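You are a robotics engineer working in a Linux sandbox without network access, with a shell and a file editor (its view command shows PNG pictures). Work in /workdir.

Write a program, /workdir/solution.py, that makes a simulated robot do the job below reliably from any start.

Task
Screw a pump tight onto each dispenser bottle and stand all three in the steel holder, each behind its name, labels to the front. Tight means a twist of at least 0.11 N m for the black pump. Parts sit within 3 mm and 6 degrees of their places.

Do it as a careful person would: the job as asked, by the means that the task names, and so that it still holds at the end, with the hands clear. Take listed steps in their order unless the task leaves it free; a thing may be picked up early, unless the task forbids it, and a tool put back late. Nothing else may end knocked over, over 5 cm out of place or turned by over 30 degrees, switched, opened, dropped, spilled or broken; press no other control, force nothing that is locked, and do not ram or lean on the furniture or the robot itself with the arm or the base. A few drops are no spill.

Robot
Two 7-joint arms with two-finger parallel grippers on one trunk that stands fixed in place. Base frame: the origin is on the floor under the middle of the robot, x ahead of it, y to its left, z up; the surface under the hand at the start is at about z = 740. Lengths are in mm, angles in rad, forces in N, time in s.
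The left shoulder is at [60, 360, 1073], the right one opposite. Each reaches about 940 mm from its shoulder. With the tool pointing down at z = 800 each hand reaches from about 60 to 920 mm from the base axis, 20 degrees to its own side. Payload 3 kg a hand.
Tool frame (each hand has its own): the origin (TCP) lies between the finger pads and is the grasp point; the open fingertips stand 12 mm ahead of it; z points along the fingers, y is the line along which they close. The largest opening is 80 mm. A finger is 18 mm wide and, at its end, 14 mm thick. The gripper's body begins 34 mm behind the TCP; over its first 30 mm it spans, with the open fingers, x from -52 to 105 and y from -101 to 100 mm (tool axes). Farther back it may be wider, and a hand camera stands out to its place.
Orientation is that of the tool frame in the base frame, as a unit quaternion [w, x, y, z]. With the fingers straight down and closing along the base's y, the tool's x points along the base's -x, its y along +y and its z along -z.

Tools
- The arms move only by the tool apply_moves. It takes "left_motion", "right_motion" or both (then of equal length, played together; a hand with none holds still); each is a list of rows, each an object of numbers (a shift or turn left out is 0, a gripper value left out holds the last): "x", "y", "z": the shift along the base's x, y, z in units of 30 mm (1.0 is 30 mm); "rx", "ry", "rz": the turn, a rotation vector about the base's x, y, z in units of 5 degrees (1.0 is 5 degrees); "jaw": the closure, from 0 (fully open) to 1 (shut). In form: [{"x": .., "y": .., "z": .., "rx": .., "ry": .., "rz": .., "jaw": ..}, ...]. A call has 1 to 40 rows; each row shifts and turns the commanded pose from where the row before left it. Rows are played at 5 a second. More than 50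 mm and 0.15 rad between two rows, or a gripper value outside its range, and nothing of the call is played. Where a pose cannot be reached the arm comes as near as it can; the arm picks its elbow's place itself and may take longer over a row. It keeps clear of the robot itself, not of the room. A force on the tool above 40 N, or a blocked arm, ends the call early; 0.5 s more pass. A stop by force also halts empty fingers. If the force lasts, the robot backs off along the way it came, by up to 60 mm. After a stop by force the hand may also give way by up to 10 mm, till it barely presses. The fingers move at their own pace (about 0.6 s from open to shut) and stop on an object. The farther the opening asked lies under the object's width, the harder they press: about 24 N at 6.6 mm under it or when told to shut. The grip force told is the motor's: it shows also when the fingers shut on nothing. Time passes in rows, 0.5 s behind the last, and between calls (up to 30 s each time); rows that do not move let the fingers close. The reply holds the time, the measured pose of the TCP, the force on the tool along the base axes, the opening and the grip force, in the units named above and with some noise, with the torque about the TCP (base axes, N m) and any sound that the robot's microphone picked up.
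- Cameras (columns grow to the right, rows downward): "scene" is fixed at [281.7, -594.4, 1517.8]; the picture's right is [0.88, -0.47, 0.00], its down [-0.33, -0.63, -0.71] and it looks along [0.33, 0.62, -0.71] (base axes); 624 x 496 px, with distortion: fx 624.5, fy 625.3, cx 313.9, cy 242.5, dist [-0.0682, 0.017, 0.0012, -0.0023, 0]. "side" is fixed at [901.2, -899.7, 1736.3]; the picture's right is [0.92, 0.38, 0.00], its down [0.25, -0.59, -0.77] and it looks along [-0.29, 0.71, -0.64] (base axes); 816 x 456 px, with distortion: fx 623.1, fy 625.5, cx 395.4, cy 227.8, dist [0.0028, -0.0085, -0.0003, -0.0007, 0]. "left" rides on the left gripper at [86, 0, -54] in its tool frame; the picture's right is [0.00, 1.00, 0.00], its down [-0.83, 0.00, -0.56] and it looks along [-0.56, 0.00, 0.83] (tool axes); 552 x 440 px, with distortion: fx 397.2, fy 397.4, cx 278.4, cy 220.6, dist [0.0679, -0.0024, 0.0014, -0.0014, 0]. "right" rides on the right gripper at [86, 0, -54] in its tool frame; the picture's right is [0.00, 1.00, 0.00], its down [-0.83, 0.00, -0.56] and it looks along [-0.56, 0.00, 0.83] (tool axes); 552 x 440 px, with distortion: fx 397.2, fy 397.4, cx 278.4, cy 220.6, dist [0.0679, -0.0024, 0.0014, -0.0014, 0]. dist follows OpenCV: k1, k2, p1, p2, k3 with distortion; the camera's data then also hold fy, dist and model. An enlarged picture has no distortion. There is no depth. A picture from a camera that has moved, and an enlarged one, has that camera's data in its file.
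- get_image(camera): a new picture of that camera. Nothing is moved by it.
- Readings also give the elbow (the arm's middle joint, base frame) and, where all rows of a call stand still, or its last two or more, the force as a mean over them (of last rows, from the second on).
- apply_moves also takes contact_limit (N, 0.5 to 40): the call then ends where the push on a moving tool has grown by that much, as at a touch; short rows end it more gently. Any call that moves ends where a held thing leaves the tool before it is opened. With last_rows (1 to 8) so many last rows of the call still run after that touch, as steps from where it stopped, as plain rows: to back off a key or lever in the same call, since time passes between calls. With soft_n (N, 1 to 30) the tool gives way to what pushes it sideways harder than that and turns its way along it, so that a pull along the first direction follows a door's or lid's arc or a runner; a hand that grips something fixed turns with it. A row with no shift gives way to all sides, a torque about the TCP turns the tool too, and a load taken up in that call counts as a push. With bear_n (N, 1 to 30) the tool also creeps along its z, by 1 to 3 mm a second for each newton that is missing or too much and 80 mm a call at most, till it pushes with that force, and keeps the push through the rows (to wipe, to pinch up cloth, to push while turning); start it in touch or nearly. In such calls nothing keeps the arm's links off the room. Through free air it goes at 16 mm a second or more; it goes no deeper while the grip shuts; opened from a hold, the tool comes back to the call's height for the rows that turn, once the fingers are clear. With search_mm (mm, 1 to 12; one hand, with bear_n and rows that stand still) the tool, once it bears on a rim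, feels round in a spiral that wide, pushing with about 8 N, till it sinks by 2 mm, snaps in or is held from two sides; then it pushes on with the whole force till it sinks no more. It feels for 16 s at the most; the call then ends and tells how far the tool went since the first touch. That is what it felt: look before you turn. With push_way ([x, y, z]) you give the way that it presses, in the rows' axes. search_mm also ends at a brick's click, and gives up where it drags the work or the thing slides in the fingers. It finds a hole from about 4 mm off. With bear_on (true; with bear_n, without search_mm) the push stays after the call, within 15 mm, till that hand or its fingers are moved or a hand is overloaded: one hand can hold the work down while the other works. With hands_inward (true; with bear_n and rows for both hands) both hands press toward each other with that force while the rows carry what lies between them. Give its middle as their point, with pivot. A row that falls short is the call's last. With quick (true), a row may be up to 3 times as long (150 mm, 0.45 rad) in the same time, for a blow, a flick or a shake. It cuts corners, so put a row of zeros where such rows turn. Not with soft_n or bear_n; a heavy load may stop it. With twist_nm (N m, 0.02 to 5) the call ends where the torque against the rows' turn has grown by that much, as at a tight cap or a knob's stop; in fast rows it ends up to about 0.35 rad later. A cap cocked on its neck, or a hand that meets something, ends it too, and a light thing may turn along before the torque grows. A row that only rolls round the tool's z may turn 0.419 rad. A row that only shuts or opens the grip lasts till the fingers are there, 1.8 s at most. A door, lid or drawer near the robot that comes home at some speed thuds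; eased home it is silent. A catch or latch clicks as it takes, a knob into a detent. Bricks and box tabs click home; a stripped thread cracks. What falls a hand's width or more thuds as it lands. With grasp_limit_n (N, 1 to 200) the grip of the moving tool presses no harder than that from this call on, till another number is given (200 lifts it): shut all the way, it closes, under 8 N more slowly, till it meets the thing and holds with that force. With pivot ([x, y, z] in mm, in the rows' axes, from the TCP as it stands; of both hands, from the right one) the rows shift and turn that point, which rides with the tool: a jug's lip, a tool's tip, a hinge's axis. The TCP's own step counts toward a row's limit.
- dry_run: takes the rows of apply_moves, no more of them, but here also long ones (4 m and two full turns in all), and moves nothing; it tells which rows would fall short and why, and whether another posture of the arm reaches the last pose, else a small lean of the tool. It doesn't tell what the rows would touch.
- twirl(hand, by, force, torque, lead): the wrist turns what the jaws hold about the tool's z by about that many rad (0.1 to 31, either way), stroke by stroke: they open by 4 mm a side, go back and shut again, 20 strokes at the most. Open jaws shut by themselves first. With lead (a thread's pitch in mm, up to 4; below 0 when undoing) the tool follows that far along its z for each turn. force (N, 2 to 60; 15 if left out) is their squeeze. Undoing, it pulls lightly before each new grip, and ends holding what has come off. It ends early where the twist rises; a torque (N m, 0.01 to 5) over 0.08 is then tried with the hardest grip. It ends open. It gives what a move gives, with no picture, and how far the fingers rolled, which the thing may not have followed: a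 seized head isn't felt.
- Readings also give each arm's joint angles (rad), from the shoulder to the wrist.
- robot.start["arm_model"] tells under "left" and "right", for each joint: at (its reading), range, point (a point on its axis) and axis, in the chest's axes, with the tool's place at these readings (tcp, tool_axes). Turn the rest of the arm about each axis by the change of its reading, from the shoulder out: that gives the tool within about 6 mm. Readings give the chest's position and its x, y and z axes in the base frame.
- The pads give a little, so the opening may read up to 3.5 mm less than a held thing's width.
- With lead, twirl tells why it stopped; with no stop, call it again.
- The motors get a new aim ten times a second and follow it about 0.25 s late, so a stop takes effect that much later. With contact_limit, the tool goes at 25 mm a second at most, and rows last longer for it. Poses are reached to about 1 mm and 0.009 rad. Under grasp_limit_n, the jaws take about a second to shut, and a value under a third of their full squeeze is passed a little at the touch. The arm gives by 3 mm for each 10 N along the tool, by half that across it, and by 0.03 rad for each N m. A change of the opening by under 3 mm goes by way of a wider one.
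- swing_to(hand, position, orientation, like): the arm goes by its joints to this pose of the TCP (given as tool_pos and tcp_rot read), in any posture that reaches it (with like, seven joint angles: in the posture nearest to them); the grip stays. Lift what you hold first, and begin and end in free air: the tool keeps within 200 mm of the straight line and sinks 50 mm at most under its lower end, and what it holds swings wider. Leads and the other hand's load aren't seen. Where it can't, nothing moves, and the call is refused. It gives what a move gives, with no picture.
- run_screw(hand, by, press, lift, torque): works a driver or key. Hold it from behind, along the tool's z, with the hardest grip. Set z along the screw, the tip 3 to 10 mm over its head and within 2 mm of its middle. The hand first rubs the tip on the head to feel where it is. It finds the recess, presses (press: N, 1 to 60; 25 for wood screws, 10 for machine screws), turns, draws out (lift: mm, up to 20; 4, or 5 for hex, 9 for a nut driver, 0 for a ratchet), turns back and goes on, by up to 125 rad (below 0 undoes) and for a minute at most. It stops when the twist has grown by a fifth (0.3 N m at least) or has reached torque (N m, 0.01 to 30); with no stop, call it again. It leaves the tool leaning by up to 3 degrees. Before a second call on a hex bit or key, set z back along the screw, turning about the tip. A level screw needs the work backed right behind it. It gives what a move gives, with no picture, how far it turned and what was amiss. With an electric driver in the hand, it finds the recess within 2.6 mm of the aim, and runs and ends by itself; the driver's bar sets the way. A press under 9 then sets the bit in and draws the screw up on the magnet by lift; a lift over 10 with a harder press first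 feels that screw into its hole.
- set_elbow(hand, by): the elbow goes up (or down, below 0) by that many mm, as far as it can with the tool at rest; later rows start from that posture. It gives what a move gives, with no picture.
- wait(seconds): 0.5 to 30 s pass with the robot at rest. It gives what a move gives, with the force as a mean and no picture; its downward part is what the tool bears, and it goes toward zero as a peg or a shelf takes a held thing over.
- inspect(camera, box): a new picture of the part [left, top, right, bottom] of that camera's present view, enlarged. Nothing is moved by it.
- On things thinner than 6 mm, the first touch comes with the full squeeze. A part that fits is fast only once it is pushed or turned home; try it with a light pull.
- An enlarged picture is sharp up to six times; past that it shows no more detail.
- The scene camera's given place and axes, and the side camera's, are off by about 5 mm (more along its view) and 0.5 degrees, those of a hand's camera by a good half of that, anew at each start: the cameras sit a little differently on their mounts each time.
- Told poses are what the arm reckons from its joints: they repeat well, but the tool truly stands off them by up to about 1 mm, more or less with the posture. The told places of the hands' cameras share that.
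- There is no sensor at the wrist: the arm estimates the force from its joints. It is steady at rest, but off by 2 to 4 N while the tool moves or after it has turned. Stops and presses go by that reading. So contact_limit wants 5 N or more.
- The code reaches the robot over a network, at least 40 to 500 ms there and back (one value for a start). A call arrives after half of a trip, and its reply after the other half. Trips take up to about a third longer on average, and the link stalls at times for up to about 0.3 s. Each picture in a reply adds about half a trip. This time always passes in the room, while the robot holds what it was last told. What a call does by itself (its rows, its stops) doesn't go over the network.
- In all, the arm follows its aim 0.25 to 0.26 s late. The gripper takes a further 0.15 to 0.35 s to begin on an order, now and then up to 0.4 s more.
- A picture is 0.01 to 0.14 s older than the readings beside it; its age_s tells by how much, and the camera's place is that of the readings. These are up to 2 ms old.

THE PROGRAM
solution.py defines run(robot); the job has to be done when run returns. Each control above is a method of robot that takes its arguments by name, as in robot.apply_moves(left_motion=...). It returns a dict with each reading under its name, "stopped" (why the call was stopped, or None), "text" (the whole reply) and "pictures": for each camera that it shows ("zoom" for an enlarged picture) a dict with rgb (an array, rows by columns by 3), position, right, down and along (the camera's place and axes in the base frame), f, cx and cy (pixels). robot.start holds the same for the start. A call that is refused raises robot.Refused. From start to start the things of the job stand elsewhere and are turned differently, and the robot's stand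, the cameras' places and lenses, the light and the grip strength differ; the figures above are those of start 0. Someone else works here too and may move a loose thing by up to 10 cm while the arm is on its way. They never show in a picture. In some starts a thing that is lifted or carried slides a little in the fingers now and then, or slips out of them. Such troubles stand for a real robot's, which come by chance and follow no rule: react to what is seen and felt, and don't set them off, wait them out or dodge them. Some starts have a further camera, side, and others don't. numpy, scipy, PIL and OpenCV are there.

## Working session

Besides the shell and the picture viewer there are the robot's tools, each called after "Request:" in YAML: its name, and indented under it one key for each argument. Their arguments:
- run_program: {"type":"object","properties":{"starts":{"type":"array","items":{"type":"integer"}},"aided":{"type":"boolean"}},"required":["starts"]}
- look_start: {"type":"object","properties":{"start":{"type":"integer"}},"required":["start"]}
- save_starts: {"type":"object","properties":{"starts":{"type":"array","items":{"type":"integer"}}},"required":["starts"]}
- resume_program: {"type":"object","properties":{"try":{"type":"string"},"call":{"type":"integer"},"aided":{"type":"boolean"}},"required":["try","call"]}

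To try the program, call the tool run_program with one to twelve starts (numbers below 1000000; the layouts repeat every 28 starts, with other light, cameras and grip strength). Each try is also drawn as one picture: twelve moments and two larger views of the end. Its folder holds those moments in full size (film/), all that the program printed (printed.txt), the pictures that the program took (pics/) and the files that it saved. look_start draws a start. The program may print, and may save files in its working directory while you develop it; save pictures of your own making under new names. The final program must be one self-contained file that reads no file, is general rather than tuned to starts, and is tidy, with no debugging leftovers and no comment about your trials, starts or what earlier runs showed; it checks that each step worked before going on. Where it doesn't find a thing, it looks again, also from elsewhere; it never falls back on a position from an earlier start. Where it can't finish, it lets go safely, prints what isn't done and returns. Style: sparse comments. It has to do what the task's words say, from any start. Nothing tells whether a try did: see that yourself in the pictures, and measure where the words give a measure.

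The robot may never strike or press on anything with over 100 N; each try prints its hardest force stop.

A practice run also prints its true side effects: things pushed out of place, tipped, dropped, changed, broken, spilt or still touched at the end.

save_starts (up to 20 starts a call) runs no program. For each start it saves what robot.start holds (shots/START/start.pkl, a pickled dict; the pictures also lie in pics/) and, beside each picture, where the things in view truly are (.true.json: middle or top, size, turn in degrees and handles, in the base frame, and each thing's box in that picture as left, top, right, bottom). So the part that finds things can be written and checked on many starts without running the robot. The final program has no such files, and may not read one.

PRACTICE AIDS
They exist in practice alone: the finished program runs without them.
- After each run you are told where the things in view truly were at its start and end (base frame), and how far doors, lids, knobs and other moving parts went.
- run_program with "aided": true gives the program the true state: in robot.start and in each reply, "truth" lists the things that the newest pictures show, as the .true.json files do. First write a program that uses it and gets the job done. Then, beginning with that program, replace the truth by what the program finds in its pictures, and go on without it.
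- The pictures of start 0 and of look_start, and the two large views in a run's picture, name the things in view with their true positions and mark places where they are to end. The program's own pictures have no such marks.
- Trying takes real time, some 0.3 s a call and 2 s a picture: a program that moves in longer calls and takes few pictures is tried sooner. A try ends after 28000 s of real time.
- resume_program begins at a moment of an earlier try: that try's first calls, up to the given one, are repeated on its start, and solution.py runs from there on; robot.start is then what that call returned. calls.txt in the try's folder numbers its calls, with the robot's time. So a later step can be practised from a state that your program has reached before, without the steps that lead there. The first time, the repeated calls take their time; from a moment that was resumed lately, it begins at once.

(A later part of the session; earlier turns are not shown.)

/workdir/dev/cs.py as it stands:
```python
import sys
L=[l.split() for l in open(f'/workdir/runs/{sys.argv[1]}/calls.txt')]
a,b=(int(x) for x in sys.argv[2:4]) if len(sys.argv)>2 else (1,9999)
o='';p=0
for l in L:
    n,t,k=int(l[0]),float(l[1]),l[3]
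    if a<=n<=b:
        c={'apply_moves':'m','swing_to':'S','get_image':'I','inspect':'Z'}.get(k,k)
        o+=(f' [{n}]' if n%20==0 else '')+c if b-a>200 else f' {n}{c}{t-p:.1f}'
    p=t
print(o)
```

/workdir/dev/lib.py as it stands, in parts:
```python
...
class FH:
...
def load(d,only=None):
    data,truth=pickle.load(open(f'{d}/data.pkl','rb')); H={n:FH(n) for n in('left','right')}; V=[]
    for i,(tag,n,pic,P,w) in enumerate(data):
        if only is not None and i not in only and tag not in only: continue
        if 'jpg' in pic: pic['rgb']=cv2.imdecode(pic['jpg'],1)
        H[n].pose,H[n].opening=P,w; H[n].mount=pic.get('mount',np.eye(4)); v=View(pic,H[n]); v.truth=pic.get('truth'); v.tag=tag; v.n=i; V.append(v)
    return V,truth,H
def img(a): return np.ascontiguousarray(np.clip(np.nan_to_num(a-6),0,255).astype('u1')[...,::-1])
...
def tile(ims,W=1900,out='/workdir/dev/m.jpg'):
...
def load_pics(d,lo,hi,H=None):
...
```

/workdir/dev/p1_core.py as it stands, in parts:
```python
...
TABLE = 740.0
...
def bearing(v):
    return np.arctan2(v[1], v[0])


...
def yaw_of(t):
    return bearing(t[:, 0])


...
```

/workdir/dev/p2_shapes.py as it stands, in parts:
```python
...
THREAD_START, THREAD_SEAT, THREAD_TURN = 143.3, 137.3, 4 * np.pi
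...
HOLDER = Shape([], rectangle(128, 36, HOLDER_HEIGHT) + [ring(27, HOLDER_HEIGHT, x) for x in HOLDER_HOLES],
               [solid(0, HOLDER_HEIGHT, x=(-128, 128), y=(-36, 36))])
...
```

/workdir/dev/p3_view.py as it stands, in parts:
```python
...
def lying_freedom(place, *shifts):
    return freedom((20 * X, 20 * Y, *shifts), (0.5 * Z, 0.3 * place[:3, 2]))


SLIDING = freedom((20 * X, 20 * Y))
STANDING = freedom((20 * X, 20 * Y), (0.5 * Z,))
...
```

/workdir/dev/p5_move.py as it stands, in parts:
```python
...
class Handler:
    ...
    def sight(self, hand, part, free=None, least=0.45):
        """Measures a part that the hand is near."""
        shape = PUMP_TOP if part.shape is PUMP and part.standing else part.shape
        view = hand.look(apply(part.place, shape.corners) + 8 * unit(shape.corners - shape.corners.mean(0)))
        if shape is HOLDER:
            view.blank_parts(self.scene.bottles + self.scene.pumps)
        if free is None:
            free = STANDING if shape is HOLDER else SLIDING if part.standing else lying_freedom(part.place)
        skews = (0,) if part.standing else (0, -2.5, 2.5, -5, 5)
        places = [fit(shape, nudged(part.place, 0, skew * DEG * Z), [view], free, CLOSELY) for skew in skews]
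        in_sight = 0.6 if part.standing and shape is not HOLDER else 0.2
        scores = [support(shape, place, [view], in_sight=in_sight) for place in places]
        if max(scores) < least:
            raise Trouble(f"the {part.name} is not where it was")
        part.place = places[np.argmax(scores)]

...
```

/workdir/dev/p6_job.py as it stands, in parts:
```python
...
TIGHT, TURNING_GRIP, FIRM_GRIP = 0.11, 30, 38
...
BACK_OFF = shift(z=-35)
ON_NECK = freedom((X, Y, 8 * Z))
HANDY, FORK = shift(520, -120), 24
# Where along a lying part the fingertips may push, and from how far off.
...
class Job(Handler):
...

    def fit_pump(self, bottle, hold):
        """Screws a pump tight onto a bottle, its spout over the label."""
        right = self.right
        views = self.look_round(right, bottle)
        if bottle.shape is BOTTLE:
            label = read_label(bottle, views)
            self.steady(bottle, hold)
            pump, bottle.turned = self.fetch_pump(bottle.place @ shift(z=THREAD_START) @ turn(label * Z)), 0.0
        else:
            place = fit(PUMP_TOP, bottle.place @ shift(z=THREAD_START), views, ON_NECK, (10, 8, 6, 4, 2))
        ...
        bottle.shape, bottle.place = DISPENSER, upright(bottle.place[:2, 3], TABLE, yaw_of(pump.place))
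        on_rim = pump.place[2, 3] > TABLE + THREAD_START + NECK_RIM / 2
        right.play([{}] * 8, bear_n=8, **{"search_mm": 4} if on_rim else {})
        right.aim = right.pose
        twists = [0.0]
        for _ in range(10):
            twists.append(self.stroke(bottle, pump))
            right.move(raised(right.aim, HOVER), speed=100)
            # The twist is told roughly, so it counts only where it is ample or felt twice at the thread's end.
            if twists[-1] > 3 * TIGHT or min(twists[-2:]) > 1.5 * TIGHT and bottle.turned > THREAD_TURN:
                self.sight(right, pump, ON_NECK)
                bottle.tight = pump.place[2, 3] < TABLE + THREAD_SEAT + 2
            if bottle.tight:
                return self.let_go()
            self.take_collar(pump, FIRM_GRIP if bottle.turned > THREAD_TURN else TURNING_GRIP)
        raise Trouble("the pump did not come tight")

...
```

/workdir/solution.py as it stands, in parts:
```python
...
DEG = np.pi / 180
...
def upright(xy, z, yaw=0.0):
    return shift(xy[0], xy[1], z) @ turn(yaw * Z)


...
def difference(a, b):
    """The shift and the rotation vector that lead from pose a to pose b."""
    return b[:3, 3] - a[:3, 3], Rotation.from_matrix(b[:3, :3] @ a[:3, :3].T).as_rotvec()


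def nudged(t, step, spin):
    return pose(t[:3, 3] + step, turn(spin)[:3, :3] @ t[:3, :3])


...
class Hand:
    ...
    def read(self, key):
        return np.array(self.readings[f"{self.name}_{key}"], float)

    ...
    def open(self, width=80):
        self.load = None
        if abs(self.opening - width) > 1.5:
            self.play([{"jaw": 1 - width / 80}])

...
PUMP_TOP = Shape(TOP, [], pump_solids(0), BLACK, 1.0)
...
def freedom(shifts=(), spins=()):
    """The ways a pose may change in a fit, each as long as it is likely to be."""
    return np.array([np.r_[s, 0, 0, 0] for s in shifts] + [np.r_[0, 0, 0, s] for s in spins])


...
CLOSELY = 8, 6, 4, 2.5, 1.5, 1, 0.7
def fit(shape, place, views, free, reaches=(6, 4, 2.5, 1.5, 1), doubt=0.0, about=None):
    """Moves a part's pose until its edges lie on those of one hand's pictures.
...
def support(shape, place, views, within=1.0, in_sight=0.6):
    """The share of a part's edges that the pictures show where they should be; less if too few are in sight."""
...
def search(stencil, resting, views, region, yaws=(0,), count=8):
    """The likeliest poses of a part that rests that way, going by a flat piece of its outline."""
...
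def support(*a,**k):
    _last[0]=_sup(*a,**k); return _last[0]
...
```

Request:
resume_program:
  try: "041_start56011"
  call: 391
  aided: true

```text
start 56011: the program ran to its end; ended at 786 s after 30 calls; force stops 0; side effects: pd bottle2 is still touched; picture: runs/042_start56011/film.png
truly, at the start (base frame, mm): steel bottle holder middle [497.0, -32.0, 762.0], turned 17.0 degrees; shampoo dispenser bottle middle [531.0, 182.0, 816.0], turned 21.0 degrees; conditioner dispenser bottle middle [447.0, 253.0, 816.0], turned 60.0 degrees; shower gel dispenser bottle middle [323.0, 244.0, 816.0], turned 10.0 degrees; black pump middle [514.0, -269.0, 752.0], turned 133.0 degrees; black pump middle [478.0, -398.0, 834.0], turned -119.0 degrees; black pump middle [460.0, -464.0, 834.0], turned -99.0 degrees; white draining rack middle [487.0, -403.0, 807.0], turned -104.0 degrees; leaflet middle [814.0, -39.0, 873.0], turned -91.0 degrees
truly, at the end (base frame, mm): steel bottle holder middle [497.0, -32.0, 762.0], turned 17.0 degrees; shampoo dispenser bottle middle [418.0, -57.0, 823.0], turned 18.0 degrees; conditioner dispenser bottle middle [447.0, 253.0, 816.0], turned 60.0 degrees; shower gel dispenser bottle middle [540.0, 97.0, 816.0], turned -46.0 degrees; black pump middle [514.0, -269.0, 752.0], turned 133.0 degrees; black pump middle [422.0, -67.0, 843.0], turned 19.0 degrees; black pump middle [533.0, 88.0, 837.0], turned -39.0 degrees; leaflet middle [814.0, -39.0, 873.0], turned -91.0 degrees
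```

Request:
resume_program:
  try: "041_start56019"
  call: 702
  aided: true

```text
start 56019: the program ran to its end; ended at 1476 s after 30 calls; force stops 0; side effects: pd bottle2 is still touched; picture: runs/043_start56019/film.png
truly, at the start (base frame, mm): steel bottle holder middle [680.0, 2.0, 762.0], turned -28.0 degrees; shampoo dispenser bottle middle [644.0, 213.0, 816.0], turned -49.0 degrees; conditioner dispenser bottle middle [797.0, 359.0, 816.0], turned -137.0 degrees; shower gel dispenser bottle middle [642.0, 416.0, 816.0], turned -80.0 degrees; black pump middle [674.0, -189.0, 834.0], turned -44.0 degrees; black pump middle [709.0, -237.0, 834.0], turned -69.0 degrees; black pump middle [620.0, -420.0, 752.0], turned 85.0 degrees; white draining rack middle [720.0, -233.0, 807.0], turned -54.0 degrees
truly, at the end (base frame, mm): steel bottle holder middle [680.0, 2.0, 762.0], turned -28.0 degrees; shampoo dispenser bottle middle [608.0, 41.0, 823.0], turned -27.0 degrees; conditioner dispenser bottle middle [680.0, 3.0, 823.0], turned -26.0 degrees; shower gel dispenser bottle middle [567.0, -124.0, 816.0], turned -178.0 degrees; black pump middle [603.0, 31.0, 843.0], turned -27.0 degrees; black pump middle [673.0, -5.0, 843.0], turned -40.0 degrees; black pump middle [566.0, -113.0, 837.0], turned -176.0 degrees; white draining rack middle [720.0, -233.0, 807.0], turned -54.0 degrees; leaflet middle [945.0, 74.0, 873.0], turned -92.0 degrees
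```

```bash
cd /workdir; cat runs/042_start56011/log.txt runs/043_start56019/log.txt; python dev/cs.py 041_start56019 1 800
```

```text
held 0.12 31.0 shower ge -46.0 z816.0 black pum -39.0 z837.0
open -0.33 shower ge -46.0 z816.0 black pum -39.0 z837.0
shut -0.21 30.4 shower ge -46.0 z816.0 black pum -39.0 z837.0
0 0.29 30.4 -133.5 shower ge -46.0 z816.0 black pum -40.0 z837.0
1 0.26 30.6 -135.7 shower ge -47.0 z816.0 black pum -40.0 z837.0
2 0.29 30.6 -137.5 shower ge -47.0 z816.0 black pum -40.0 z837.0
3 0.29 30.7 -139.6 shower ge -47.0 z816.0 black pum -40.0 z837.0
4 0.21 30.8 -141.5 shower ge -47.0 z816.0 black pum -40.0 z837.0
5 0.24 30.8 -143.7 shower ge -47.0 z816.0 black pum -40.0 z837.0
6 0.20 30.8 -145.7 shower ge -46.0 z816.0 black pum -40.0 z837.0
7 0.11 30.7 -147.7 shower ge -46.0 z816.0 black pum -39.0 z837.0
8 -0.05 30.7 -149.8 shower ge -46.0 z816.0 black pum -39.0 z837.0
9 -0.08 30.6 -151.8 shower ge -46.0 z816.0 black pum -39.0 z837.0
open -0.34 shower ge -46.0 z816.0 black pum -39.0 z837.0
held 0.38 31.0 shower ge -178.0 z816.0 black pum -176.0 z837.0
open -0.06 shower ge -178.0 z816.0 black pum -175.0 z837.0
shut -0.11 30.7 shower ge -178.0 z816.0 black pum -175.0 z837.0
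0 0.26 30.7 -91.5 shower ge -178.0 z816.0 black pum -176.0 z837.0
1 0.34 30.7 -93.4 shower ge -178.0 z816.0 black pum -176.0 z837.0
2 0.33 30.7 -95.3 shower ge -178.0 z816.0 black pum -176.0 z837.0
3 0.24 31.0 -97.5 shower ge -178.0 z816.0 black pum -176.0 z837.0
4 0.20 31.0 -99.3 shower ge -179.0 z816.0 black pum -176.0 z837.0
5 0.19 31.0 -101.7 shower ge -179.0 z816.0 black pum -176.0 z837.0
6 0.17 31.0 -103.3 shower ge -179.0 z816.0 black pum -176.0 z837.0
7 0.33 31.0 -105.5 shower ge -178.0 z816.0 black pum -176.0 z837.0
8 0.14 30.7 -107.8 shower ge -178.0 z816.0 black pum -176.0 z837.0
9 0.21 30.7 -109.6 shower ge -178.0 z816.0 black pum -176.0 z837.0
open -0.07 shower ge -178.0 z816.0 black pum -176.0 z837.0
SSISISISISSISISISIS [20]SZmZmZmZSSZmZmZmZSSI [40]SSISSZmmmmmmmmmmmImm [60]mmmmSISISISISSISISIS [80]ISSZmZmZmZSSSZmmmmSZ [100]mmSmZmmmmmmmmmmImmmm [120]mmmmmmmmmmmmmmmmZmmm [140]mmmmmmmmZmmmmmmmmmmm [160]mZmmmmmmmmmmmmmZmSmm [180]SSISISISISSmISISISIS [200]SZmZmZmZSmSZmmmmmmmm [220]ImZmmmmmmmmmmmZZSSZm [240]ZmZmZSSmISISISISSISI [260]SISISSZmmmmmmmmmmmmm [280]ImmmmmmSISISISISSISI [300]SISISSZmZmZmZSSSZmmm [320]mmmmmSZmmSmZmmmmmmmm [340]mmImmmmmmmmmmmmmmmmm [360]mmmmmmZmmmmmmmmmmmmZ [380]mmmmmmmmmmmmZmmmmmmm [400]mmZmmmmmmmmmmmmmmZmS [420]mmSSISISISISSmISISIS [440]ISSZmZmZmZSmSZmmmmmm [460]mmImZmmmmmmmmmmmmZZm [480]SSZmZmZmZSSISISISISS [500]mISISISISmSmZmmmmSSS [520]SSSZSmmmmmmmmmmSSISI [540]SISISSmISISISISSZmmm [560]mmmmmmmmmmImmmmmSISI [580]SISISSISISISISSZmZmZ [600]mZSSSZmmmmmmmmSZmmSm [620]ZmmmmmmmmmmmImmmmmmm [640]mmmmmmmmmmmmmZmmmmmm [660]mmmmmmZmmmmmmmmmmmmZ [680]mmmmmmmmmmmmmmmmZmmm [700]mmmmmZmSmmSSISISISIS [720]SmISISISISSZmZmZmZSm [740]SZmmmmmmmmImZmmmmmmm [760]mmmmZZmSSZmZmZmZSSIS [780]ISISISSmISISISIS
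```

```bash
cd /workdir && cat dev/lib.py; ls runs | grep -e ^040 -e ^030 | tr '\n' ' '; grep -a -A1 'stroke=>' runs/040_start42002/log.txt | cut -c1-170 | head -20
```

```text
import pickle,glob,os,sys,time
for f in sorted(glob.glob('/workdir/dev/p[0-9]_*.py')): exec(compile(open(f).read(),f,'exec'))
np.set_printoptions(precision=2,suppress=True,linewidth=200)
class FH:
    def __init__(s,n): s.name=n; s.mount=np.eye(4)
def load(d,only=None):
    data,truth=pickle.load(open(f'{d}/data.pkl','rb')); H={n:FH(n) for n in('left','right')}; V=[]
    for i,(tag,n,pic,P,w) in enumerate(data):
        if only is not None and i not in only and tag not in only: continue
        if 'jpg' in pic: pic['rgb']=cv2.imdecode(pic['jpg'],1)
        H[n].pose,H[n].opening=P,w; H[n].mount=pic.get('mount',np.eye(4)); v=View(pic,H[n]); v.truth=pic.get('truth'); v.tag=tag; v.n=i; V.append(v)
    return V,truth,H
def img(a): return np.ascontiguousarray(np.clip(np.nan_to_num(a-6),0,255).astype('u1')[...,::-1])
def tt(truth,n): return [t for t in truth if n in t['name']]
def plane(v,Tm,xs,ys,res,grid=10):
    a,b=np.meshgrid(np.arange(*xs,res),np.arange(*ys,res)); im=img(v.colours(apply(Tm,np.stack([a,b,0*a],-1)))); o=im.copy()
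    if grid:
        for g in range(xs[0],xs[1],grid): x=int((g-xs[0])/res); cv2.line(o,(x,0),(x,2000),(0,255,255),1); cv2.putText(im,str(g),(x,10),0,.33,(0,0,255))
        for g in range(ys[0],ys[1],grid): x=int((g-ys[0])/res); cv2.line(o,(0,x),(2000,x),(0,255,255),1); cv2.putText(im,str(g),(0,x),0,.33,(0,0,255))
    return cv2.addWeighted(im,.8,o,.2,0)
def tile(ims,W=1900,out='/workdir/dev/m.jpg'):
    rows=[[]]
    for i in ims:
        if sum(j.shape[1] for j in rows[-1])+i.shape[1]>W: rows.append([])
        rows[-1].append(i)
    R=[]
    W=max(sum(j.shape[1] for j in r) for r in rows)
    for r in rows:
        c=np.zeros((max(i.shape[0] for i in r),W,3),'u1'); x=0
        for i in r: c[:i.shape[0],x:x+i.shape[1]]=i; x+=i.shape[1]
        R.append(c)
    cv2.imwrite(out,np.vstack(R),[cv2.IMWRITE_JPEG_QUALITY,92])

def draw(v,items,k=1,crop=None):
    im=cv2.resize(img(v.image),None,fx=k,fy=k,interpolation=cv2.INTER_CUBIC); U=[]
    for shape,P in items:
        pts,n=shape.edges(v,P); uv=(v.project(apply(P,pts))+.5)*k-.5; U.append(uv)
        for u in uv: cv2.circle(im,tuple(np.int32(np.clip(u,-5000,5000)*16)),10,(0,0,255),-1,cv2.LINE_AA,4)
    if crop:
        U=np.vstack(U); a=np.maximum(U.min(0)-crop,0).astype(int); b=(U.max(0)+crop).astype(int); im=im[a[1]:b[1],a[0]:b[0]]
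    return im
def tpose(t):
    if 'pump' in t['name']: return upright(t['centre'],875,t['yaw']*DEG)@shift(y=11)
    if 'leaf' in t['name']: return upright(t['centre'],740,t['yaw']*DEG)@shift(y=-96)
    return upright(t['centre'],740,t['yaw']*DEG)
def err(a,b): s,r=difference(a,b); return np.r_[s,r/DEG]
def calib(V,tr):
    return fit(HOLDER,tpose(tt(tr,'holder')[0]),[v for v in V if v.tag in('holder','survey')],STANDING,(8,6,4,3,2,1.5,1,1),True)
import json
def load_pics(d,lo,hi,H=None):
    H=H or {n:FH(n) for n in('left','right')}; V=[]
    cam=pose((86,0,-54),Rotation.from_matrix(np.array([[0,1,0],[-.83,0,-.56],[-.56,0,.83]]).T).as_matrix())
    for f in sorted(glob.glob(f'{d}/pics/*.png'),key=lambda f:int(os.path.basename(f).split('_')[0])):
        k,n=os.path.basename(f)[:-4].split('_')[:2]
        if not lo<=int(k)<=hi or n not in H: continue
        p=json.load(open(f[:-3]+'json')); p['rgb']=cv2.imread(f)[...,::-1]
        told=pose(p['position'],Rotation.from_matrix(np.column_stack([p[a] for a in('right','down','along')])).as_matrix())
        H[n].pose,H[n].opening=told@inverse(cam),80; v=View(p,H[n]); v.n=int(k); V.append(v)
    return V,H
030_start280 030_start281 030_start282 030_start283 030_start284 030_start285 030_start289 030_start291 030_start303 030_start304 030_start305 030_start307 040_start42002 040_start42007 040_start42009 040_start42012 040_start42014 040_start42015 040_start42016 040_start42021 040_start42022 040_start42023 040_start42024 040_start42026  stroke=> #158 0.11 256 z896.4 gf43.2 0.10/30.3 0.06/30.3 0.04/30.3 0.04/30.3 -0.07/46.2 
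      off #159 right [-0.33 -0.94 -4.47] [-0.01 -0.21  0.03] [ 0.93 -0.01 -0.14  2.42  0.    0.71  1.76]
--
 stroke=> #171 0.25 469 z895.1 gf43.0 -0.09/30.6 0.12/30.6 0.24/30.6 0.24/30.6 -0.01/46.5 
 sight=> v48 pump(408.7,-14.4,880.0 -149.3) 0.86  
 stroke=> #181 -0.06 649 z893.9 gf43.3 0.02/30.6 0.08/30.6 -0.00/30.6 -0.00/30.6 0.05/46.5 
 sight=> v49 pump(408.6,-14.5,878.7 30.2) 0.85  
 stroke=> #200 0.40 732 z894.4 gf43.1 0.11/30.6 0.14/30.6 0.18/30.6 0.24/30.6 0.29/30.6 0.12/30.6 0.39/30.6 0.48/30.9 0.48/30.9 0.08/45.9 
 sight=> v50 pump(408.2,-14.3,878.3 -51.6) 0.77  
--
 stroke=> #380 0.10 173 z903.1 gf42.4 0.10/30.0 -0.09/30.0 0.02/30.0 0.02/30.0 -0.07/46.2 
      off #381 right [ 1.   -2.7  -5.56] [ 0.21 -0.08  1.21] [ 1.01  0.73 -0.22  1.29  0.16  1.13  1.56]
--
 stroke=> #389 -0.11 354 z893.7 gf42.9 0.20/30.3 0.12/30.3 -0.06/30.3 -0.06/30.3 0.05/46.5 
 sight=> v99 pump(540.6,206.1,880.1 45.0) 0.85  
 stroke=> #402 -0.09 535 z893.2 gf42.8 0.08/30.3 0.12/30.3 0.05/30.3 0.05/30.3 0.14/46.2 
 sight=> v100 pump(540.6,205.9,878.4 -136.5) 0.85  
 stroke=> #415 0.07 715 z892.5 gf42.5 0.15/30.3 0.08/30.3 0.11/30.3 0.22/30.3 0.18/30.3 0.15/30.3 0.14/30.3 0.14/30.3 0.07/46.2 
 sight=> v101 pump(540.7,206.1,877.0 44.0) 0.85  
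 stroke=> #426 0.65 721 z892.9 gf42.6 0.03/30.3 0.66/30.3 0.66/30.3 0.01/46.2 
```

```bash
cd /workdir && export OMP_NUM_THREADS=1 OPENBLAS_NUM_THREADS=1 && cat dev/p[0-9]_*.py > solution.py && cmp solution.py dev/old/final_a.py && cat > dev/yaw_test.py <<'E'
import re,sys
sys.path.insert(0,'/workdir/dev')
from lib import *
d=sys.argv[1]
L=open(d+'/log.txt',errors='ignore').read().split('\n')
cases=[];last=None
for l in L:
    m=re.search(r'stroke=> #\d+ (\S+) (\d+)',l)
    if m: last=(float(m[1]),int(m[2]))
    m=re.search(r'sight=> v(\d+) pump\(([-\d.]+),([-\d.]+),([-\d.]+) ([-\d.]+)\)',l)
    if m and last:
        cases.append((int(m[1]),upright((float(m[2]),float(m[3])),float(m[4]),float(m[5])*DEG),last)); last=None
V,_,H=load(d,{c[0] for c in cases}); V={v.n:v for v in V}
FREE=freedom((X,Y,8*Z),(10*DEG*Z,))
mid=[];end=[]
for n,P,(tw,turned) in cases:
    v=V[n]
    places=[fit(PUMP_TOP,nudged(P,0,s*DEG*Z),[v],FREE,CLOSELY) for s in (0,-12,12,-24,24)]
    sc=[support(PUMP_TOP,p,[v]) for p in places]
    y=np.array([difference(P,p)[1][2]/DEG for p in places]); k=np.argmax(sc)
    other=max([s for s,a in zip(sc,y) if abs(a-y[k])>5],default=0)
    (end if turned>700 else mid).append((turned,tw,y[k],sc[k],sc[k]-other,n))
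print(d[-5:],'mid',' '.join(f'{m[2]:.0f}' for m in mid),'| end',' '.join(f'{e[0]-720:+d}:{e[2]:.0f}({e[1]:.2f})' for e in end),'| margin %.2f sup %.2f'%(min(e[4] for e in mid+end),min(e[3] for e in mid+end)))
E
nproc; ls -d runs/040_* runs/030_* | xargs -P 4 -n1 python dev/yaw_test.py 2>&1 | cut -c1-220
```

```text
1
rt281 mid 1 1 1 2 1 0 0 1 1 1 | end +6:7(0.38) +6:6(0.41) -18:1(0.01) +12:11(0.47) | margin 0.05 sup 0.81
rt282 mid -0 -1 -1 -1 -2 -2 -2 0 0 0 1 | end +0:-1(0.23) +12:11(0.61) +6:5(0.48) +6:5(0.36) | margin 0.05 sup 0.82
rt283 mid -1 -1 -2 -0 0 -0 1 1 0 -0 | end +12:10(0.37) +9:10(0.38) +12:13(0.33) +36:36(0.28) | margin 0.08 sup 0.84
rt280 mid -1 -1 -1 -1 -0 -1 -0 -0 -0 -1 | end +24:21(0.17) +36:31(0.39) +12:11(0.23) +36:35(0.35) +24:23(0.10) +48:-12(0.25) +66:-10(0.33) | margin 0.00 sup 0.74
rt284 mid 0 -0 -0 0 -0 0 0 -0 -1 -1 | end +6:5(0.43) +6:5(0.44) +0:-1(0.31) +6:4(0.55) | margin 0.07 sup 0.83
rt285 mid -0 -0 -0 -0 -0 -0 -0 -1 -0 -1 -1 | end +6:5(0.46) +6:5(0.40) -9:-1(0.12) +15:13(0.45) | margin 0.07 sup 0.82
rt289 mid 1 1 0 1 0 0 0 0 0 1 1 | end +18:18(0.18) +36:34(0.41) +18:19(0.07) +36:23(0.35) +6:6(0.57) | margin 0.01 sup 0.72
rt291 mid -0 -0 -1 -1 0 0 0 1 -2 -1 -1 | end +4:2(0.33) +10:8(0.35) +6:5(0.35) -18:-1(-0.01) +18:15(0.38) | margin 0.08 sup 0.83
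rt304 mid 0 0 1 0 0 0 0 1 -3 -2 -3 | end +6:7(0.50) +6:5(0.37) +0:0(0.29) +6:5(0.47) | margin 0.07 sup 0.84
rt303 mid 0 0 -0 -1 -0 -0 -0 0 -0 -1 | end -6:0(0.20) +12:11(0.29) +12:11(0.29) +36:34(0.26) +12:11(0.24) +36:12(0.35) | margin 0.00 sup 0.74
rt305 mid 1 -0 0 0 -0 -1 -1 -1 -0 0 -0 -1 | end -12:0(0.17) +12:11(0.38) +4:3(0.34) +6:5(0.40) | margin 0.05 sup 0.80
rt307 mid 0 0 0 0 -0 -0 -1 1 1 0 | end +12:13(0.20) +12:11(0.51) +24:24(0.04) +30:29(0.44) | margin 0.06 sup 0.83
42002 mid -1 -1 -1 -0 0 -0 -1 -1 -1 | end +12:10(0.40) -5:0(0.07) +1:1(0.65) -6:-1(0.30) +6:6(0.34) | margin 0.07 sup 0.85
42009 mid 0 1 -0 0 -1 -1 -0 1 -1 -0 | end +12:12(0.48) -4:-0(0.12) +8:6(0.40) +6:4(0.38) | margin 0.05 sup 0.83
42007 mid -0 -0 -1 0 0 -0 0 0 0 0 0 | end +24:24(0.14) +30:29(0.45) +24:24(0.21) +48:18(0.28) +24:23(0.08) +48:28(0.34) | margin 0.00 sup 0.72
42012 mid 0 0 0 0 -0 -0 -1 -1 -1 -1 -1 -1 | end +6:6(0.46) +12:11(0.34) +12:11(0.37) | margin 0.05 sup 0.84
42015 mid 0 1 0 1 -0 -0 -0 -0 -0 -0 0 | end +12:12(0.56) +0:-0(0.28) +6:5(0.43) +6:6(0.42) | margin 0.08 sup 0.84
42014 mid -1 -0 -0 -0 -0 0 1 2 0 -1 | end +18:17(0.32) +30:29(0.27) -1:0(0.21) +17:17(0.29) +12:12(0.34) | margin 0.07 sup 0.82
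42021 mid 1 -0 -1 -1 -2 -2 -2 -2 3 3 4 | end +24:23(0.17) +36:22(0.35) +12:9(0.46) -9:4(0.23) +21:24(0.21) | margin 0.01 sup 0.74
42016 mid -1 -0 -3 0 0 0 0 -0 -0 -0 | end -12:-2(0.09) +6:3(0.38) -12:1(0.12) +6:6(0.46) -6:1(0.29) +6:4(0.34) | margin 0.06 sup 0.84
42022 mid -0 -0 -0 -0 1 1 1 -1 -2 -1 -2 | end +7:6(0.39) +6:7(0.48) +6:4(0.43) | margin 0.08 sup 0.85
42023 mid 0 0 1 0 0 -0 -0 -0 -0 -0 | end +6:6(0.33) +12:12(0.57) +0:1(0.30) +6:3(0.59) +6:6(0.39) | margin 0.07 sup 0.83
42024 mid 0 0 -0 -0 -0 -0 0 -1 -1 -1 | end +6:5(0.47) +4:2(0.42) -5:-0(0.26) +7:4(0.45) | margin 0.08 sup 0.85
42026 mid -2 -1 -1 -0 0 -0 1 1 1 | end -5:-1(0.03) +7:5(0.39) +6:5(0.57) +0:2(0.38) | margin 0.08 sup 0.84
```

```bash
cd /workdir && export OMP_NUM_THREADS=1 OPENBLAS_NUM_THREADS=1 && cat > dev/t_56019.py <<'E'
import sys
sys.path.insert(0,'/workdir/dev')
from lib import *
d='runs/041_start56019'
calls=[int(l.split()[0]) for l in open(d+'/calls.txt') if l.split()[3] in('get_image','inspect')]
fs=sorted(glob.glob(d+'/pics/*.png'),key=lambda f:int(os.path.basename(f).split('_')[0]))
print(len(calls),len(fs),[os.path.basename(f) for f in fs[:6]])
ks=[i+1 for i,c in enumerate(calls) if 328<=c<=420]; print(ks,[calls[k-1] for k in ks])
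V,H=load_pics(d,ks[0],ks[-1]); ims=[]
for v in V:
    print(v.n,v.hand.name,v.tool[:3,3],round(yaw_of(v.tool)/DEG,1))
    ims.append(cv2.resize(img(v.image),(380,304)))
tile(ims,1530)
E
python dev/t_56019.py
```

```text
183 187 ['000_scene.png', '000_left.png', '000_right.png', '000_side.png', '004_left.png', '006_left.png']
[86, 87, 88, 89, 90, 91, 92] [331, 342, 366, 379, 392, 402, 417]
88 left [ 588.74   80.48 1220.96] -179.9
90 left [ 478.7    80.84 1271.01] 180.0
```

View /workdir/dev/m.jpg

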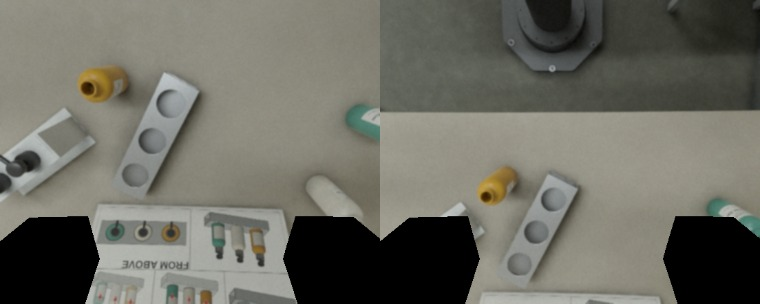

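```bash
cd /workdir && export OMP_NUM_THREADS=1 OPENBLAS_NUM_THREADS=1 && ls runs/041_start56019/pics | grep png | awk -F_ '$1>=300 && $1<=422' | tr '\n' ' ' && cat > dev/t_56019.py <<'E'
import sys
sys.path.insert(0,'/workdir/dev')
from lib import *
V,H=load_pics('runs/041_start56019',328,420); ims=[]
for v in V:
    print(v.n,v.hand.name,v.tool[:3,3],round(yaw_of(v.tool)/DEG,1))
    ims.append(cv2.resize(img(v.image),(380,304)))
tile(ims,1530)
E
python dev/t_56019.py
```

```text
300_right.png 302_right.png 305_zoom.png 320_left.png 329_left.png 331_left.png 333_left.png 335_left.png 338_right.png 340_right.png 342_right.png 344_right.png 348_zoom.png 350_zoom.png 352_zoom.png 354_zoom.png 358_zoom.png 369_zoom.png 374_zoom.png 386_right.png 411_zoom.png 329 left [ 479.81  370.57 1270.1 ] 179.6
331 left [ 630.07  370.95 1219.98] -179.9
333 left [ 589.95   80.17 1219.96] -179.9
335 left [ 479.8    80.76 1269.74] 179.9
338 right [ 479.13 -370.26 1269.83] -179.9
340 right [ 628.64 -370.56 1219.95] 180.0
342 right [ 588.67  -79.95 1219.89] -179.9
344 right [ 479.95  -80.37 1270.05] -180.0
386 right [ 567.35  -97.92 1052.52] -150.2
```

View /workdir/dev/m.jpg

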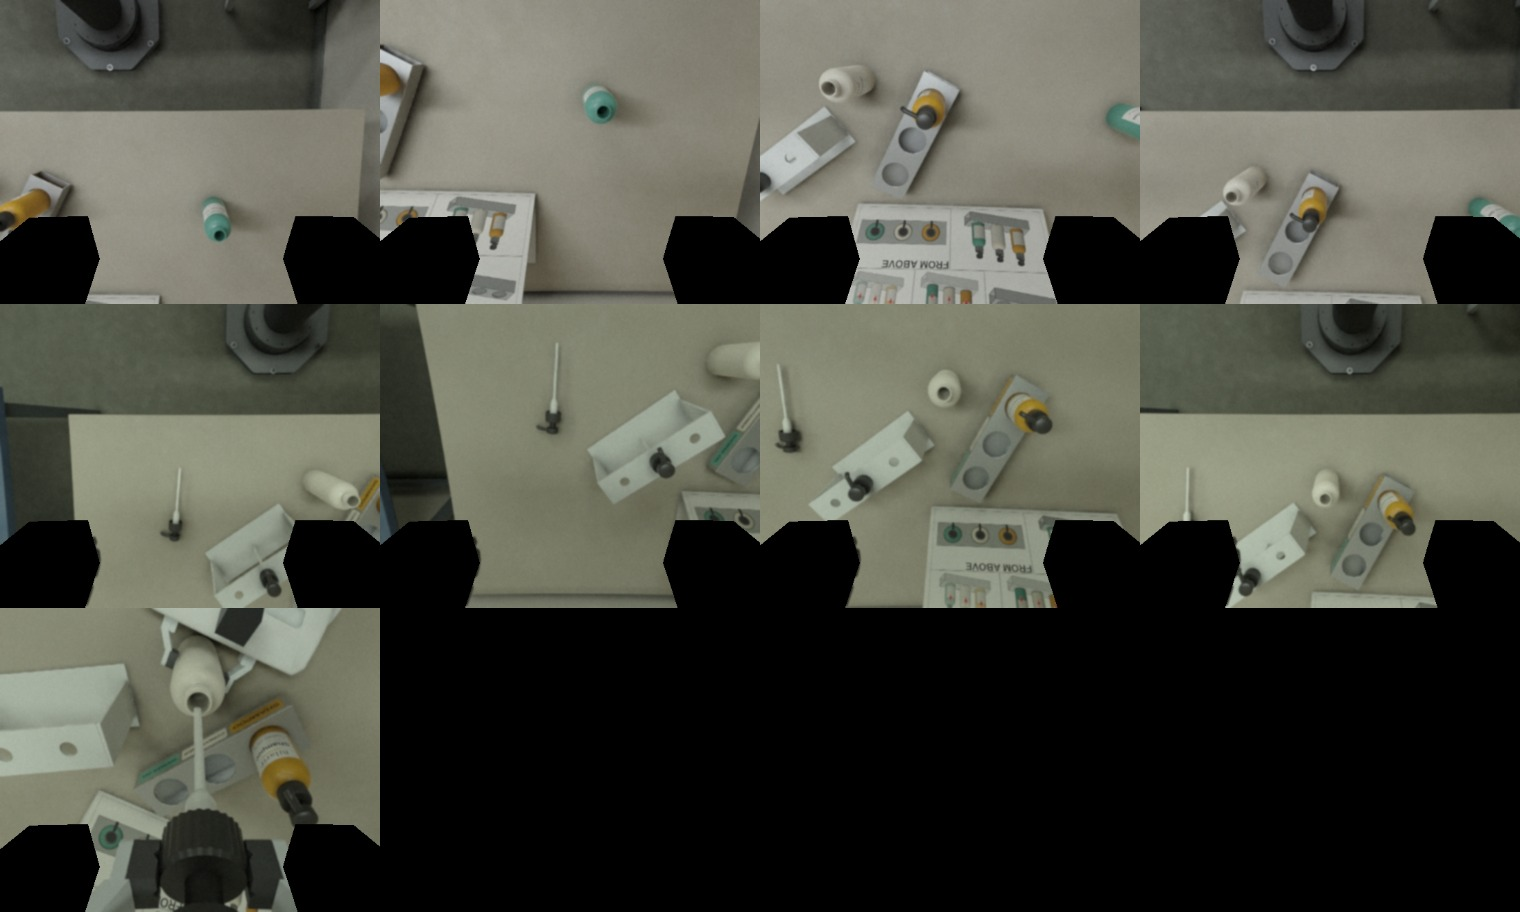

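```bash
cd /workdir && export OMP_NUM_THREADS=1 OPENBLAS_NUM_THREADS=1 && cat > dev/t_56019.py <<'E'
import sys
sys.path.insert(0,'/workdir/dev')
from lib import *
H={n:FH(n) for n in('left','right','zoom')}
V,H=load_pics('runs/041_start56019',346,475,H); ims=[]
for v in V:
    if v.hand.name!='zoom' and v.n!=386: continue
    print(v.n,v.hand.name,v.told[:3,3],round(bearing(v.told[:,0])/DEG+90,1))
    i=cv2.resize(cv2.imread(glob.glob(f'runs/041_start56019/pics/{v.n}_*.png')[0]),(380,304)); cv2.putText(i,str(v.n),(3,16),0,.6,(0,0,255)); ims.append(i)
tile(ims,1530)
E
python dev/t_56019.py
```

```text
348 zoom [648.6 -66.  990. ] 21.4
350 zoom [ 603.7 -175.3  991.4] -65.0
352 zoom [ 491.8 -139.5  991. ] 209.1
354 zoom [519.5 -24.9 991.6] 123.1
358 zoom [ 719.2 -287.9 1120.9] -51.5
369 zoom [ 652.7  -89.  1029.3] 5.8
374 zoom [ 804.3 -230.5 1006.7] 3.7
386 right [ 492.6 -140.6 1106.4] 209.8
411 zoom [ 627.6 -159.7 1014.1] -46.7
424 zoom [ 590.9 -180.1 1012.3] -74.0
438 zoom [ 582.5 -181.6 1010.7] -78.9
449 zoom [ 577.  -183.2 1009. ] -82.4
464 zoom [ 501.  -155.5 1008.9] 221.6
```

View /workdir/dev/m.jpg

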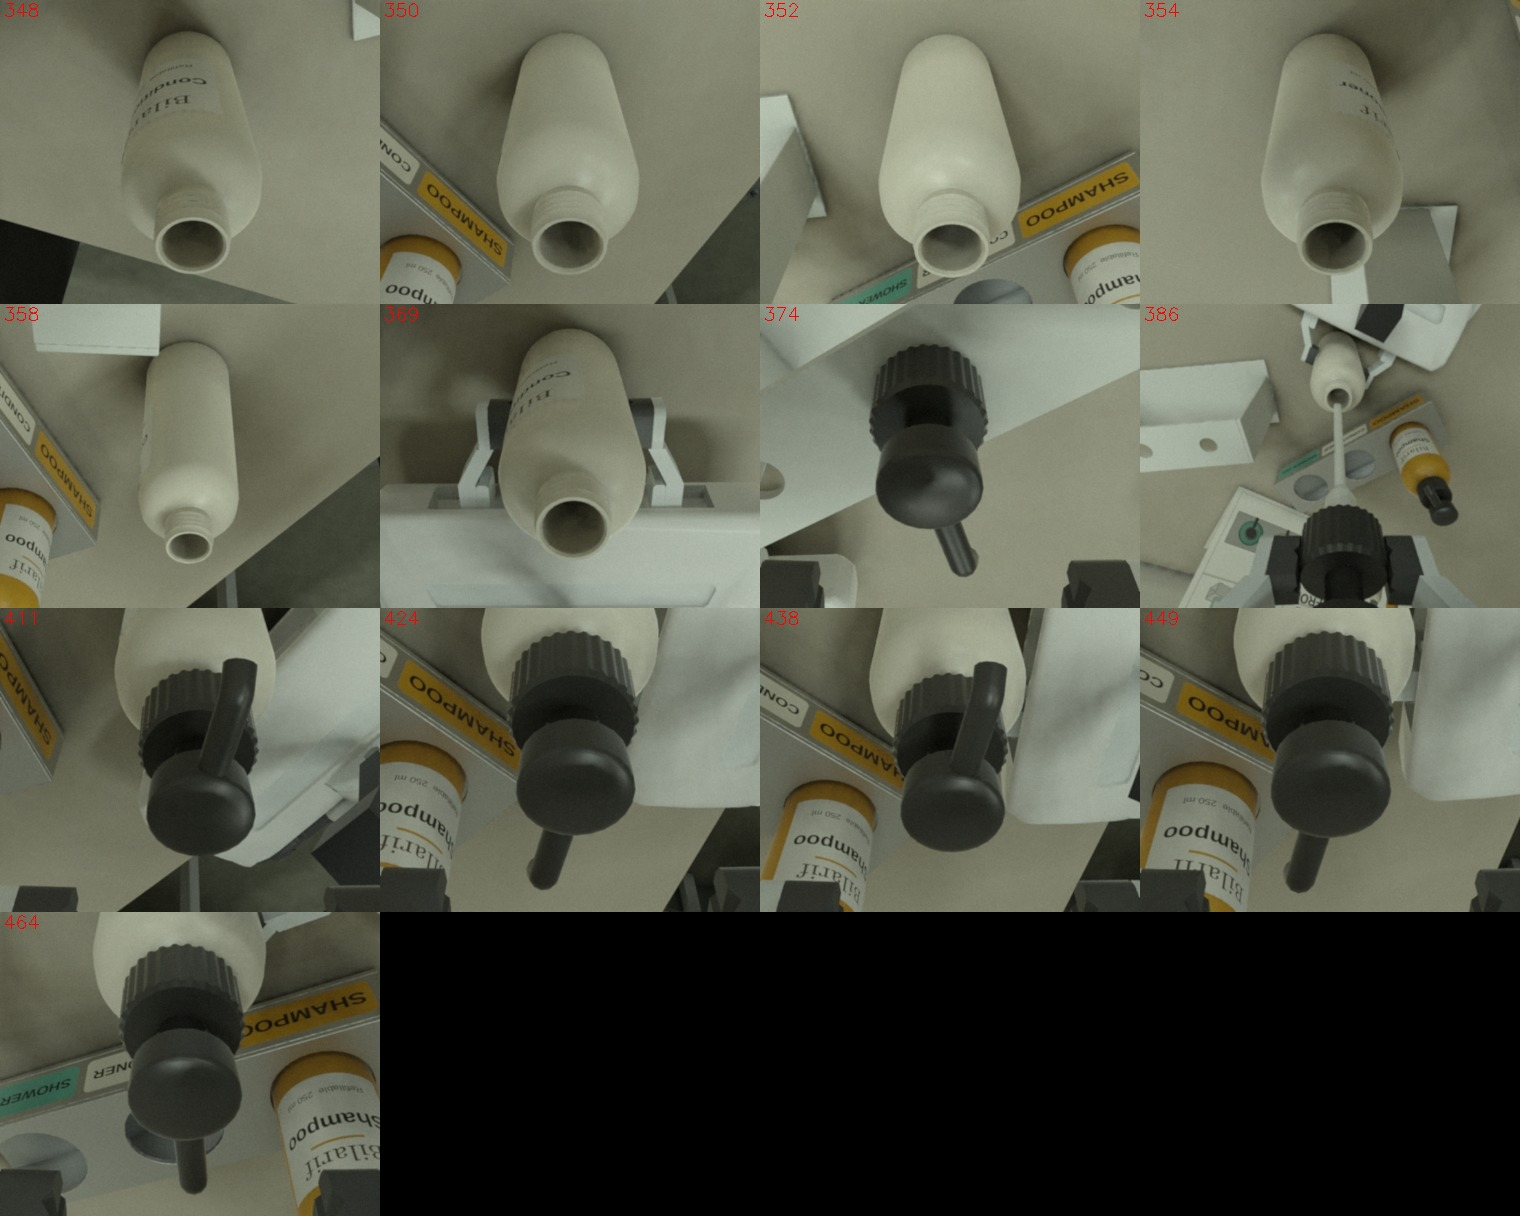

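```bash
cd /workdir && export OMP_NUM_THREADS=1 OPENBLAS_NUM_THREADS=1 && python - <<'E'
def sub(f,a,b):
    s=open(f).read(); assert s.count(a)==1,(f,a,s.count(a)); open(f,'w').write(s.replace(a,b))
sub('dev/p5_move.py','''            free = STANDING if shape is HOLDER else SLIDING if part.standing else lying_freedom(part.place)
        skews = (0,) if part.standing else (0, -2.5, 2.5, -5, 5)
''','''            free = STANDING if shape in (HOLDER, PUMP_TOP) else SLIDING if part.standing else lying_freedom(part.place)
        skews = range(-36, 37, 12) if shape is PUMP_TOP else (0,) if part.standing else (0, -2.5, 2.5, -5, 5)
''')
sub('dev/p6_job.py','ON_NECK = freedom((X, Y, 8 * Z))\n','ON_NECK = freedom((X, Y, 8 * Z), (10 * DEG * Z,))\n')
sub('dev/p6_job.py','''            # The twist is told roughly, so it counts only where it is ample or felt twice at the thread's end.
            if twists[-1] > 3 * TIGHT or min(twists[-2:]) > 1.5 * TIGHT and bottle.turned > THREAD_TURN:
                self.sight(right, pump, ON_NECK)
                bottle.tight = pump.place[2, 3] < TABLE + THREAD_SEAT + 2
            if bottle.tight:
''','''            bottle.tight = bottle.turned > THREAD_TURN and self.sits_tight(pump, twists)
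            if bottle.tight:
''')
sub('dev/p6_job.py','''    def fit_pump(self, bottle, hold):
''','''    def sits_tight(self, pump, twists):
        """Whether a pump that has just been turned is down on its seat and bore enough twist there."""
        with_fingers = pump.place
        self.sight(self.right, pump, ON_NECK)
        # The twist is told roughly, so the fingers must have slid round the collar, or have felt it amply twice.
        slid = difference(with_fingers, pump.place)[1][2] > 4 * DEG
        borne = twists[-1] > TIGHT if slid else min(twists[-2:]) > 3 * TIGHT
        return borne and pump.place[2, 3] < TABLE + THREAD_SEAT + 2

    def fit_pump(self, bottle, hold):
''')
E
grep -n "turned\b" dev/p4_find.py | head; cat > dev/yaw_test2.py <<'E'
import re,sys
sys.path.insert(0,'/workdir/dev')
from lib import *
for d in sys.argv[1:]:
    L=open(d+'/log.txt',errors='ignore').read().split('\n')
    cases=[];on=False
    for l in L:
        if 'fetch_pump #' in l: on=True
        m=re.search(r'sight=> v(\d+) pump\(([-\d.]+),([-\d.]+),([-\d.]+) ([-\d.]+)\)',l)
        if m and on:
            cases.append((int(m[1]),upright((float(m[2]),float(m[3])),float(m[4]),float(m[5])*DEG))); on=False
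    V,_,H=load(d,{c[0] for c in cases}); V={v.n:v for v in V}; o=[]
    for n,P in cases:
        v=V[n]
        places=[fit(PUMP_TOP,nudged(P,np.array([3,-2,0]),s*DEG*Z),[v],STANDING,CLOSELY) for s in range(-36,37,12)]
        sc=[support(PUMP_TOP,p,[v]) for p in places]; k=np.argmax(sc); s,r=difference(P,places[k])
        o.append(f'{r[2]/DEG:.0f}deg/{np.linalg.norm(s):.1f}mm/{support(PUMP_TOP,P,[v]):.2f}>{sc[k]:.2f}')
    print(d[-5:],*o)
E
python dev/yaw_test2.py runs/040_*
```

```text
78:def spout_turned(place, views, height=0.0):
79:    """The pose, turned about its own axis until the spout lies on a dark streak."""
80:    turned = [place @ turn(angle * DEG * Z) for angle in range(0, 360, 3)]
81:    spouts = np.array([apply(t, SPOUT_LINE + height * Z) for t in turned])
83:    return turned[ndimage.gaussian_filter1d(scores * (spouts[:, -1, 2] > TABLE), 1.0, mode="wrap").argmax()]
92:            place = spout_turned(fit(shape, place, own, SLIDING, (8, 5)), own, THREAD_SEAT * (shape is DISPENSER))
115:    """How far a bottle's label is turned from the front of its pose, by the ends of the printed name."""
156:        self.label, self.turned, self.setbacks = None, 0.0, 0
42002 -1deg/0.3mm/0.85>0.85 0deg/0.1mm/0.87>0.87 1deg/0.1mm/0.86>0.85
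42007 -1deg/0.2mm/0.87>0.87 0deg/0.1mm/0.86>0.87 0deg/0.0mm/0.86>0.86
42009 0deg/0.3mm/0.84>0.86 0deg/0.4mm/0.81>0.85 2deg/0.0mm/0.82>0.86
42012 0deg/0.2mm/0.84>0.85 -0deg/0.2mm/0.86>0.86 -0deg/0.1mm/0.85>0.86
42014 -0deg/0.2mm/0.85>0.86 -0deg/0.1mm/0.86>0.86 1deg/0.1mm/0.80>0.84
42015 -0deg/0.4mm/0.85>0.85 -0deg/0.2mm/0.84>0.85 0deg/0.1mm/0.87>0.87
42016 -0deg/0.1mm/0.86>0.86 -0deg/0.3mm/0.86>0.86 -2deg/0.2mm/0.85>0.87 0deg/0.0mm/0.85>0.86
42021 -1deg/0.1mm/0.85>0.85 -3deg/0.1mm/0.79>0.85 2deg/0.1mm/0.86>0.87
42022 -0deg/0.1mm/0.86>0.86 1deg/0.2mm/0.85>0.86 -1deg/0.1mm/0.84>0.85
42023 1deg/0.2mm/0.85>0.85 1deg/0.2mm/0.84>0.86 -0deg/0.0mm/0.86>0.87
42024 1deg/0.1mm/0.84>0.85 -0deg/0.2mm/0.88>0.88 -0deg/0.1mm/0.85>0.86
42026 -2deg/0.2mm/0.82>0.87 0deg/0.2mm/0.88>0.88 1deg/0.1mm/0.87>0.87
```

```bash
cd /workdir && export OMP_NUM_THREADS=1 OPENBLAS_NUM_THREADS=1 && cat dev/p[0-9]_*.py > solution.py && cp solution.py dev/old/final_b.py && python -c "import solution" && awk 'length>120' solution.py; python -m pyflakes solution.py 2>&1 | head -3; ls runs | grep -e ^041 | sed 's/.*start//' | awk '{printf "%d ",$1%28}'; echo; ls runs | grep -e ^040 | sed 's/.*start//' | awk '{printf "%d ",$1%28}'
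```

```text
python3.13: No module named pyflakes
0 3 4 5 8 11 13 18 19 20 25 27 
2 7 9 12 14 15 16 21 22 23 24 26 
```

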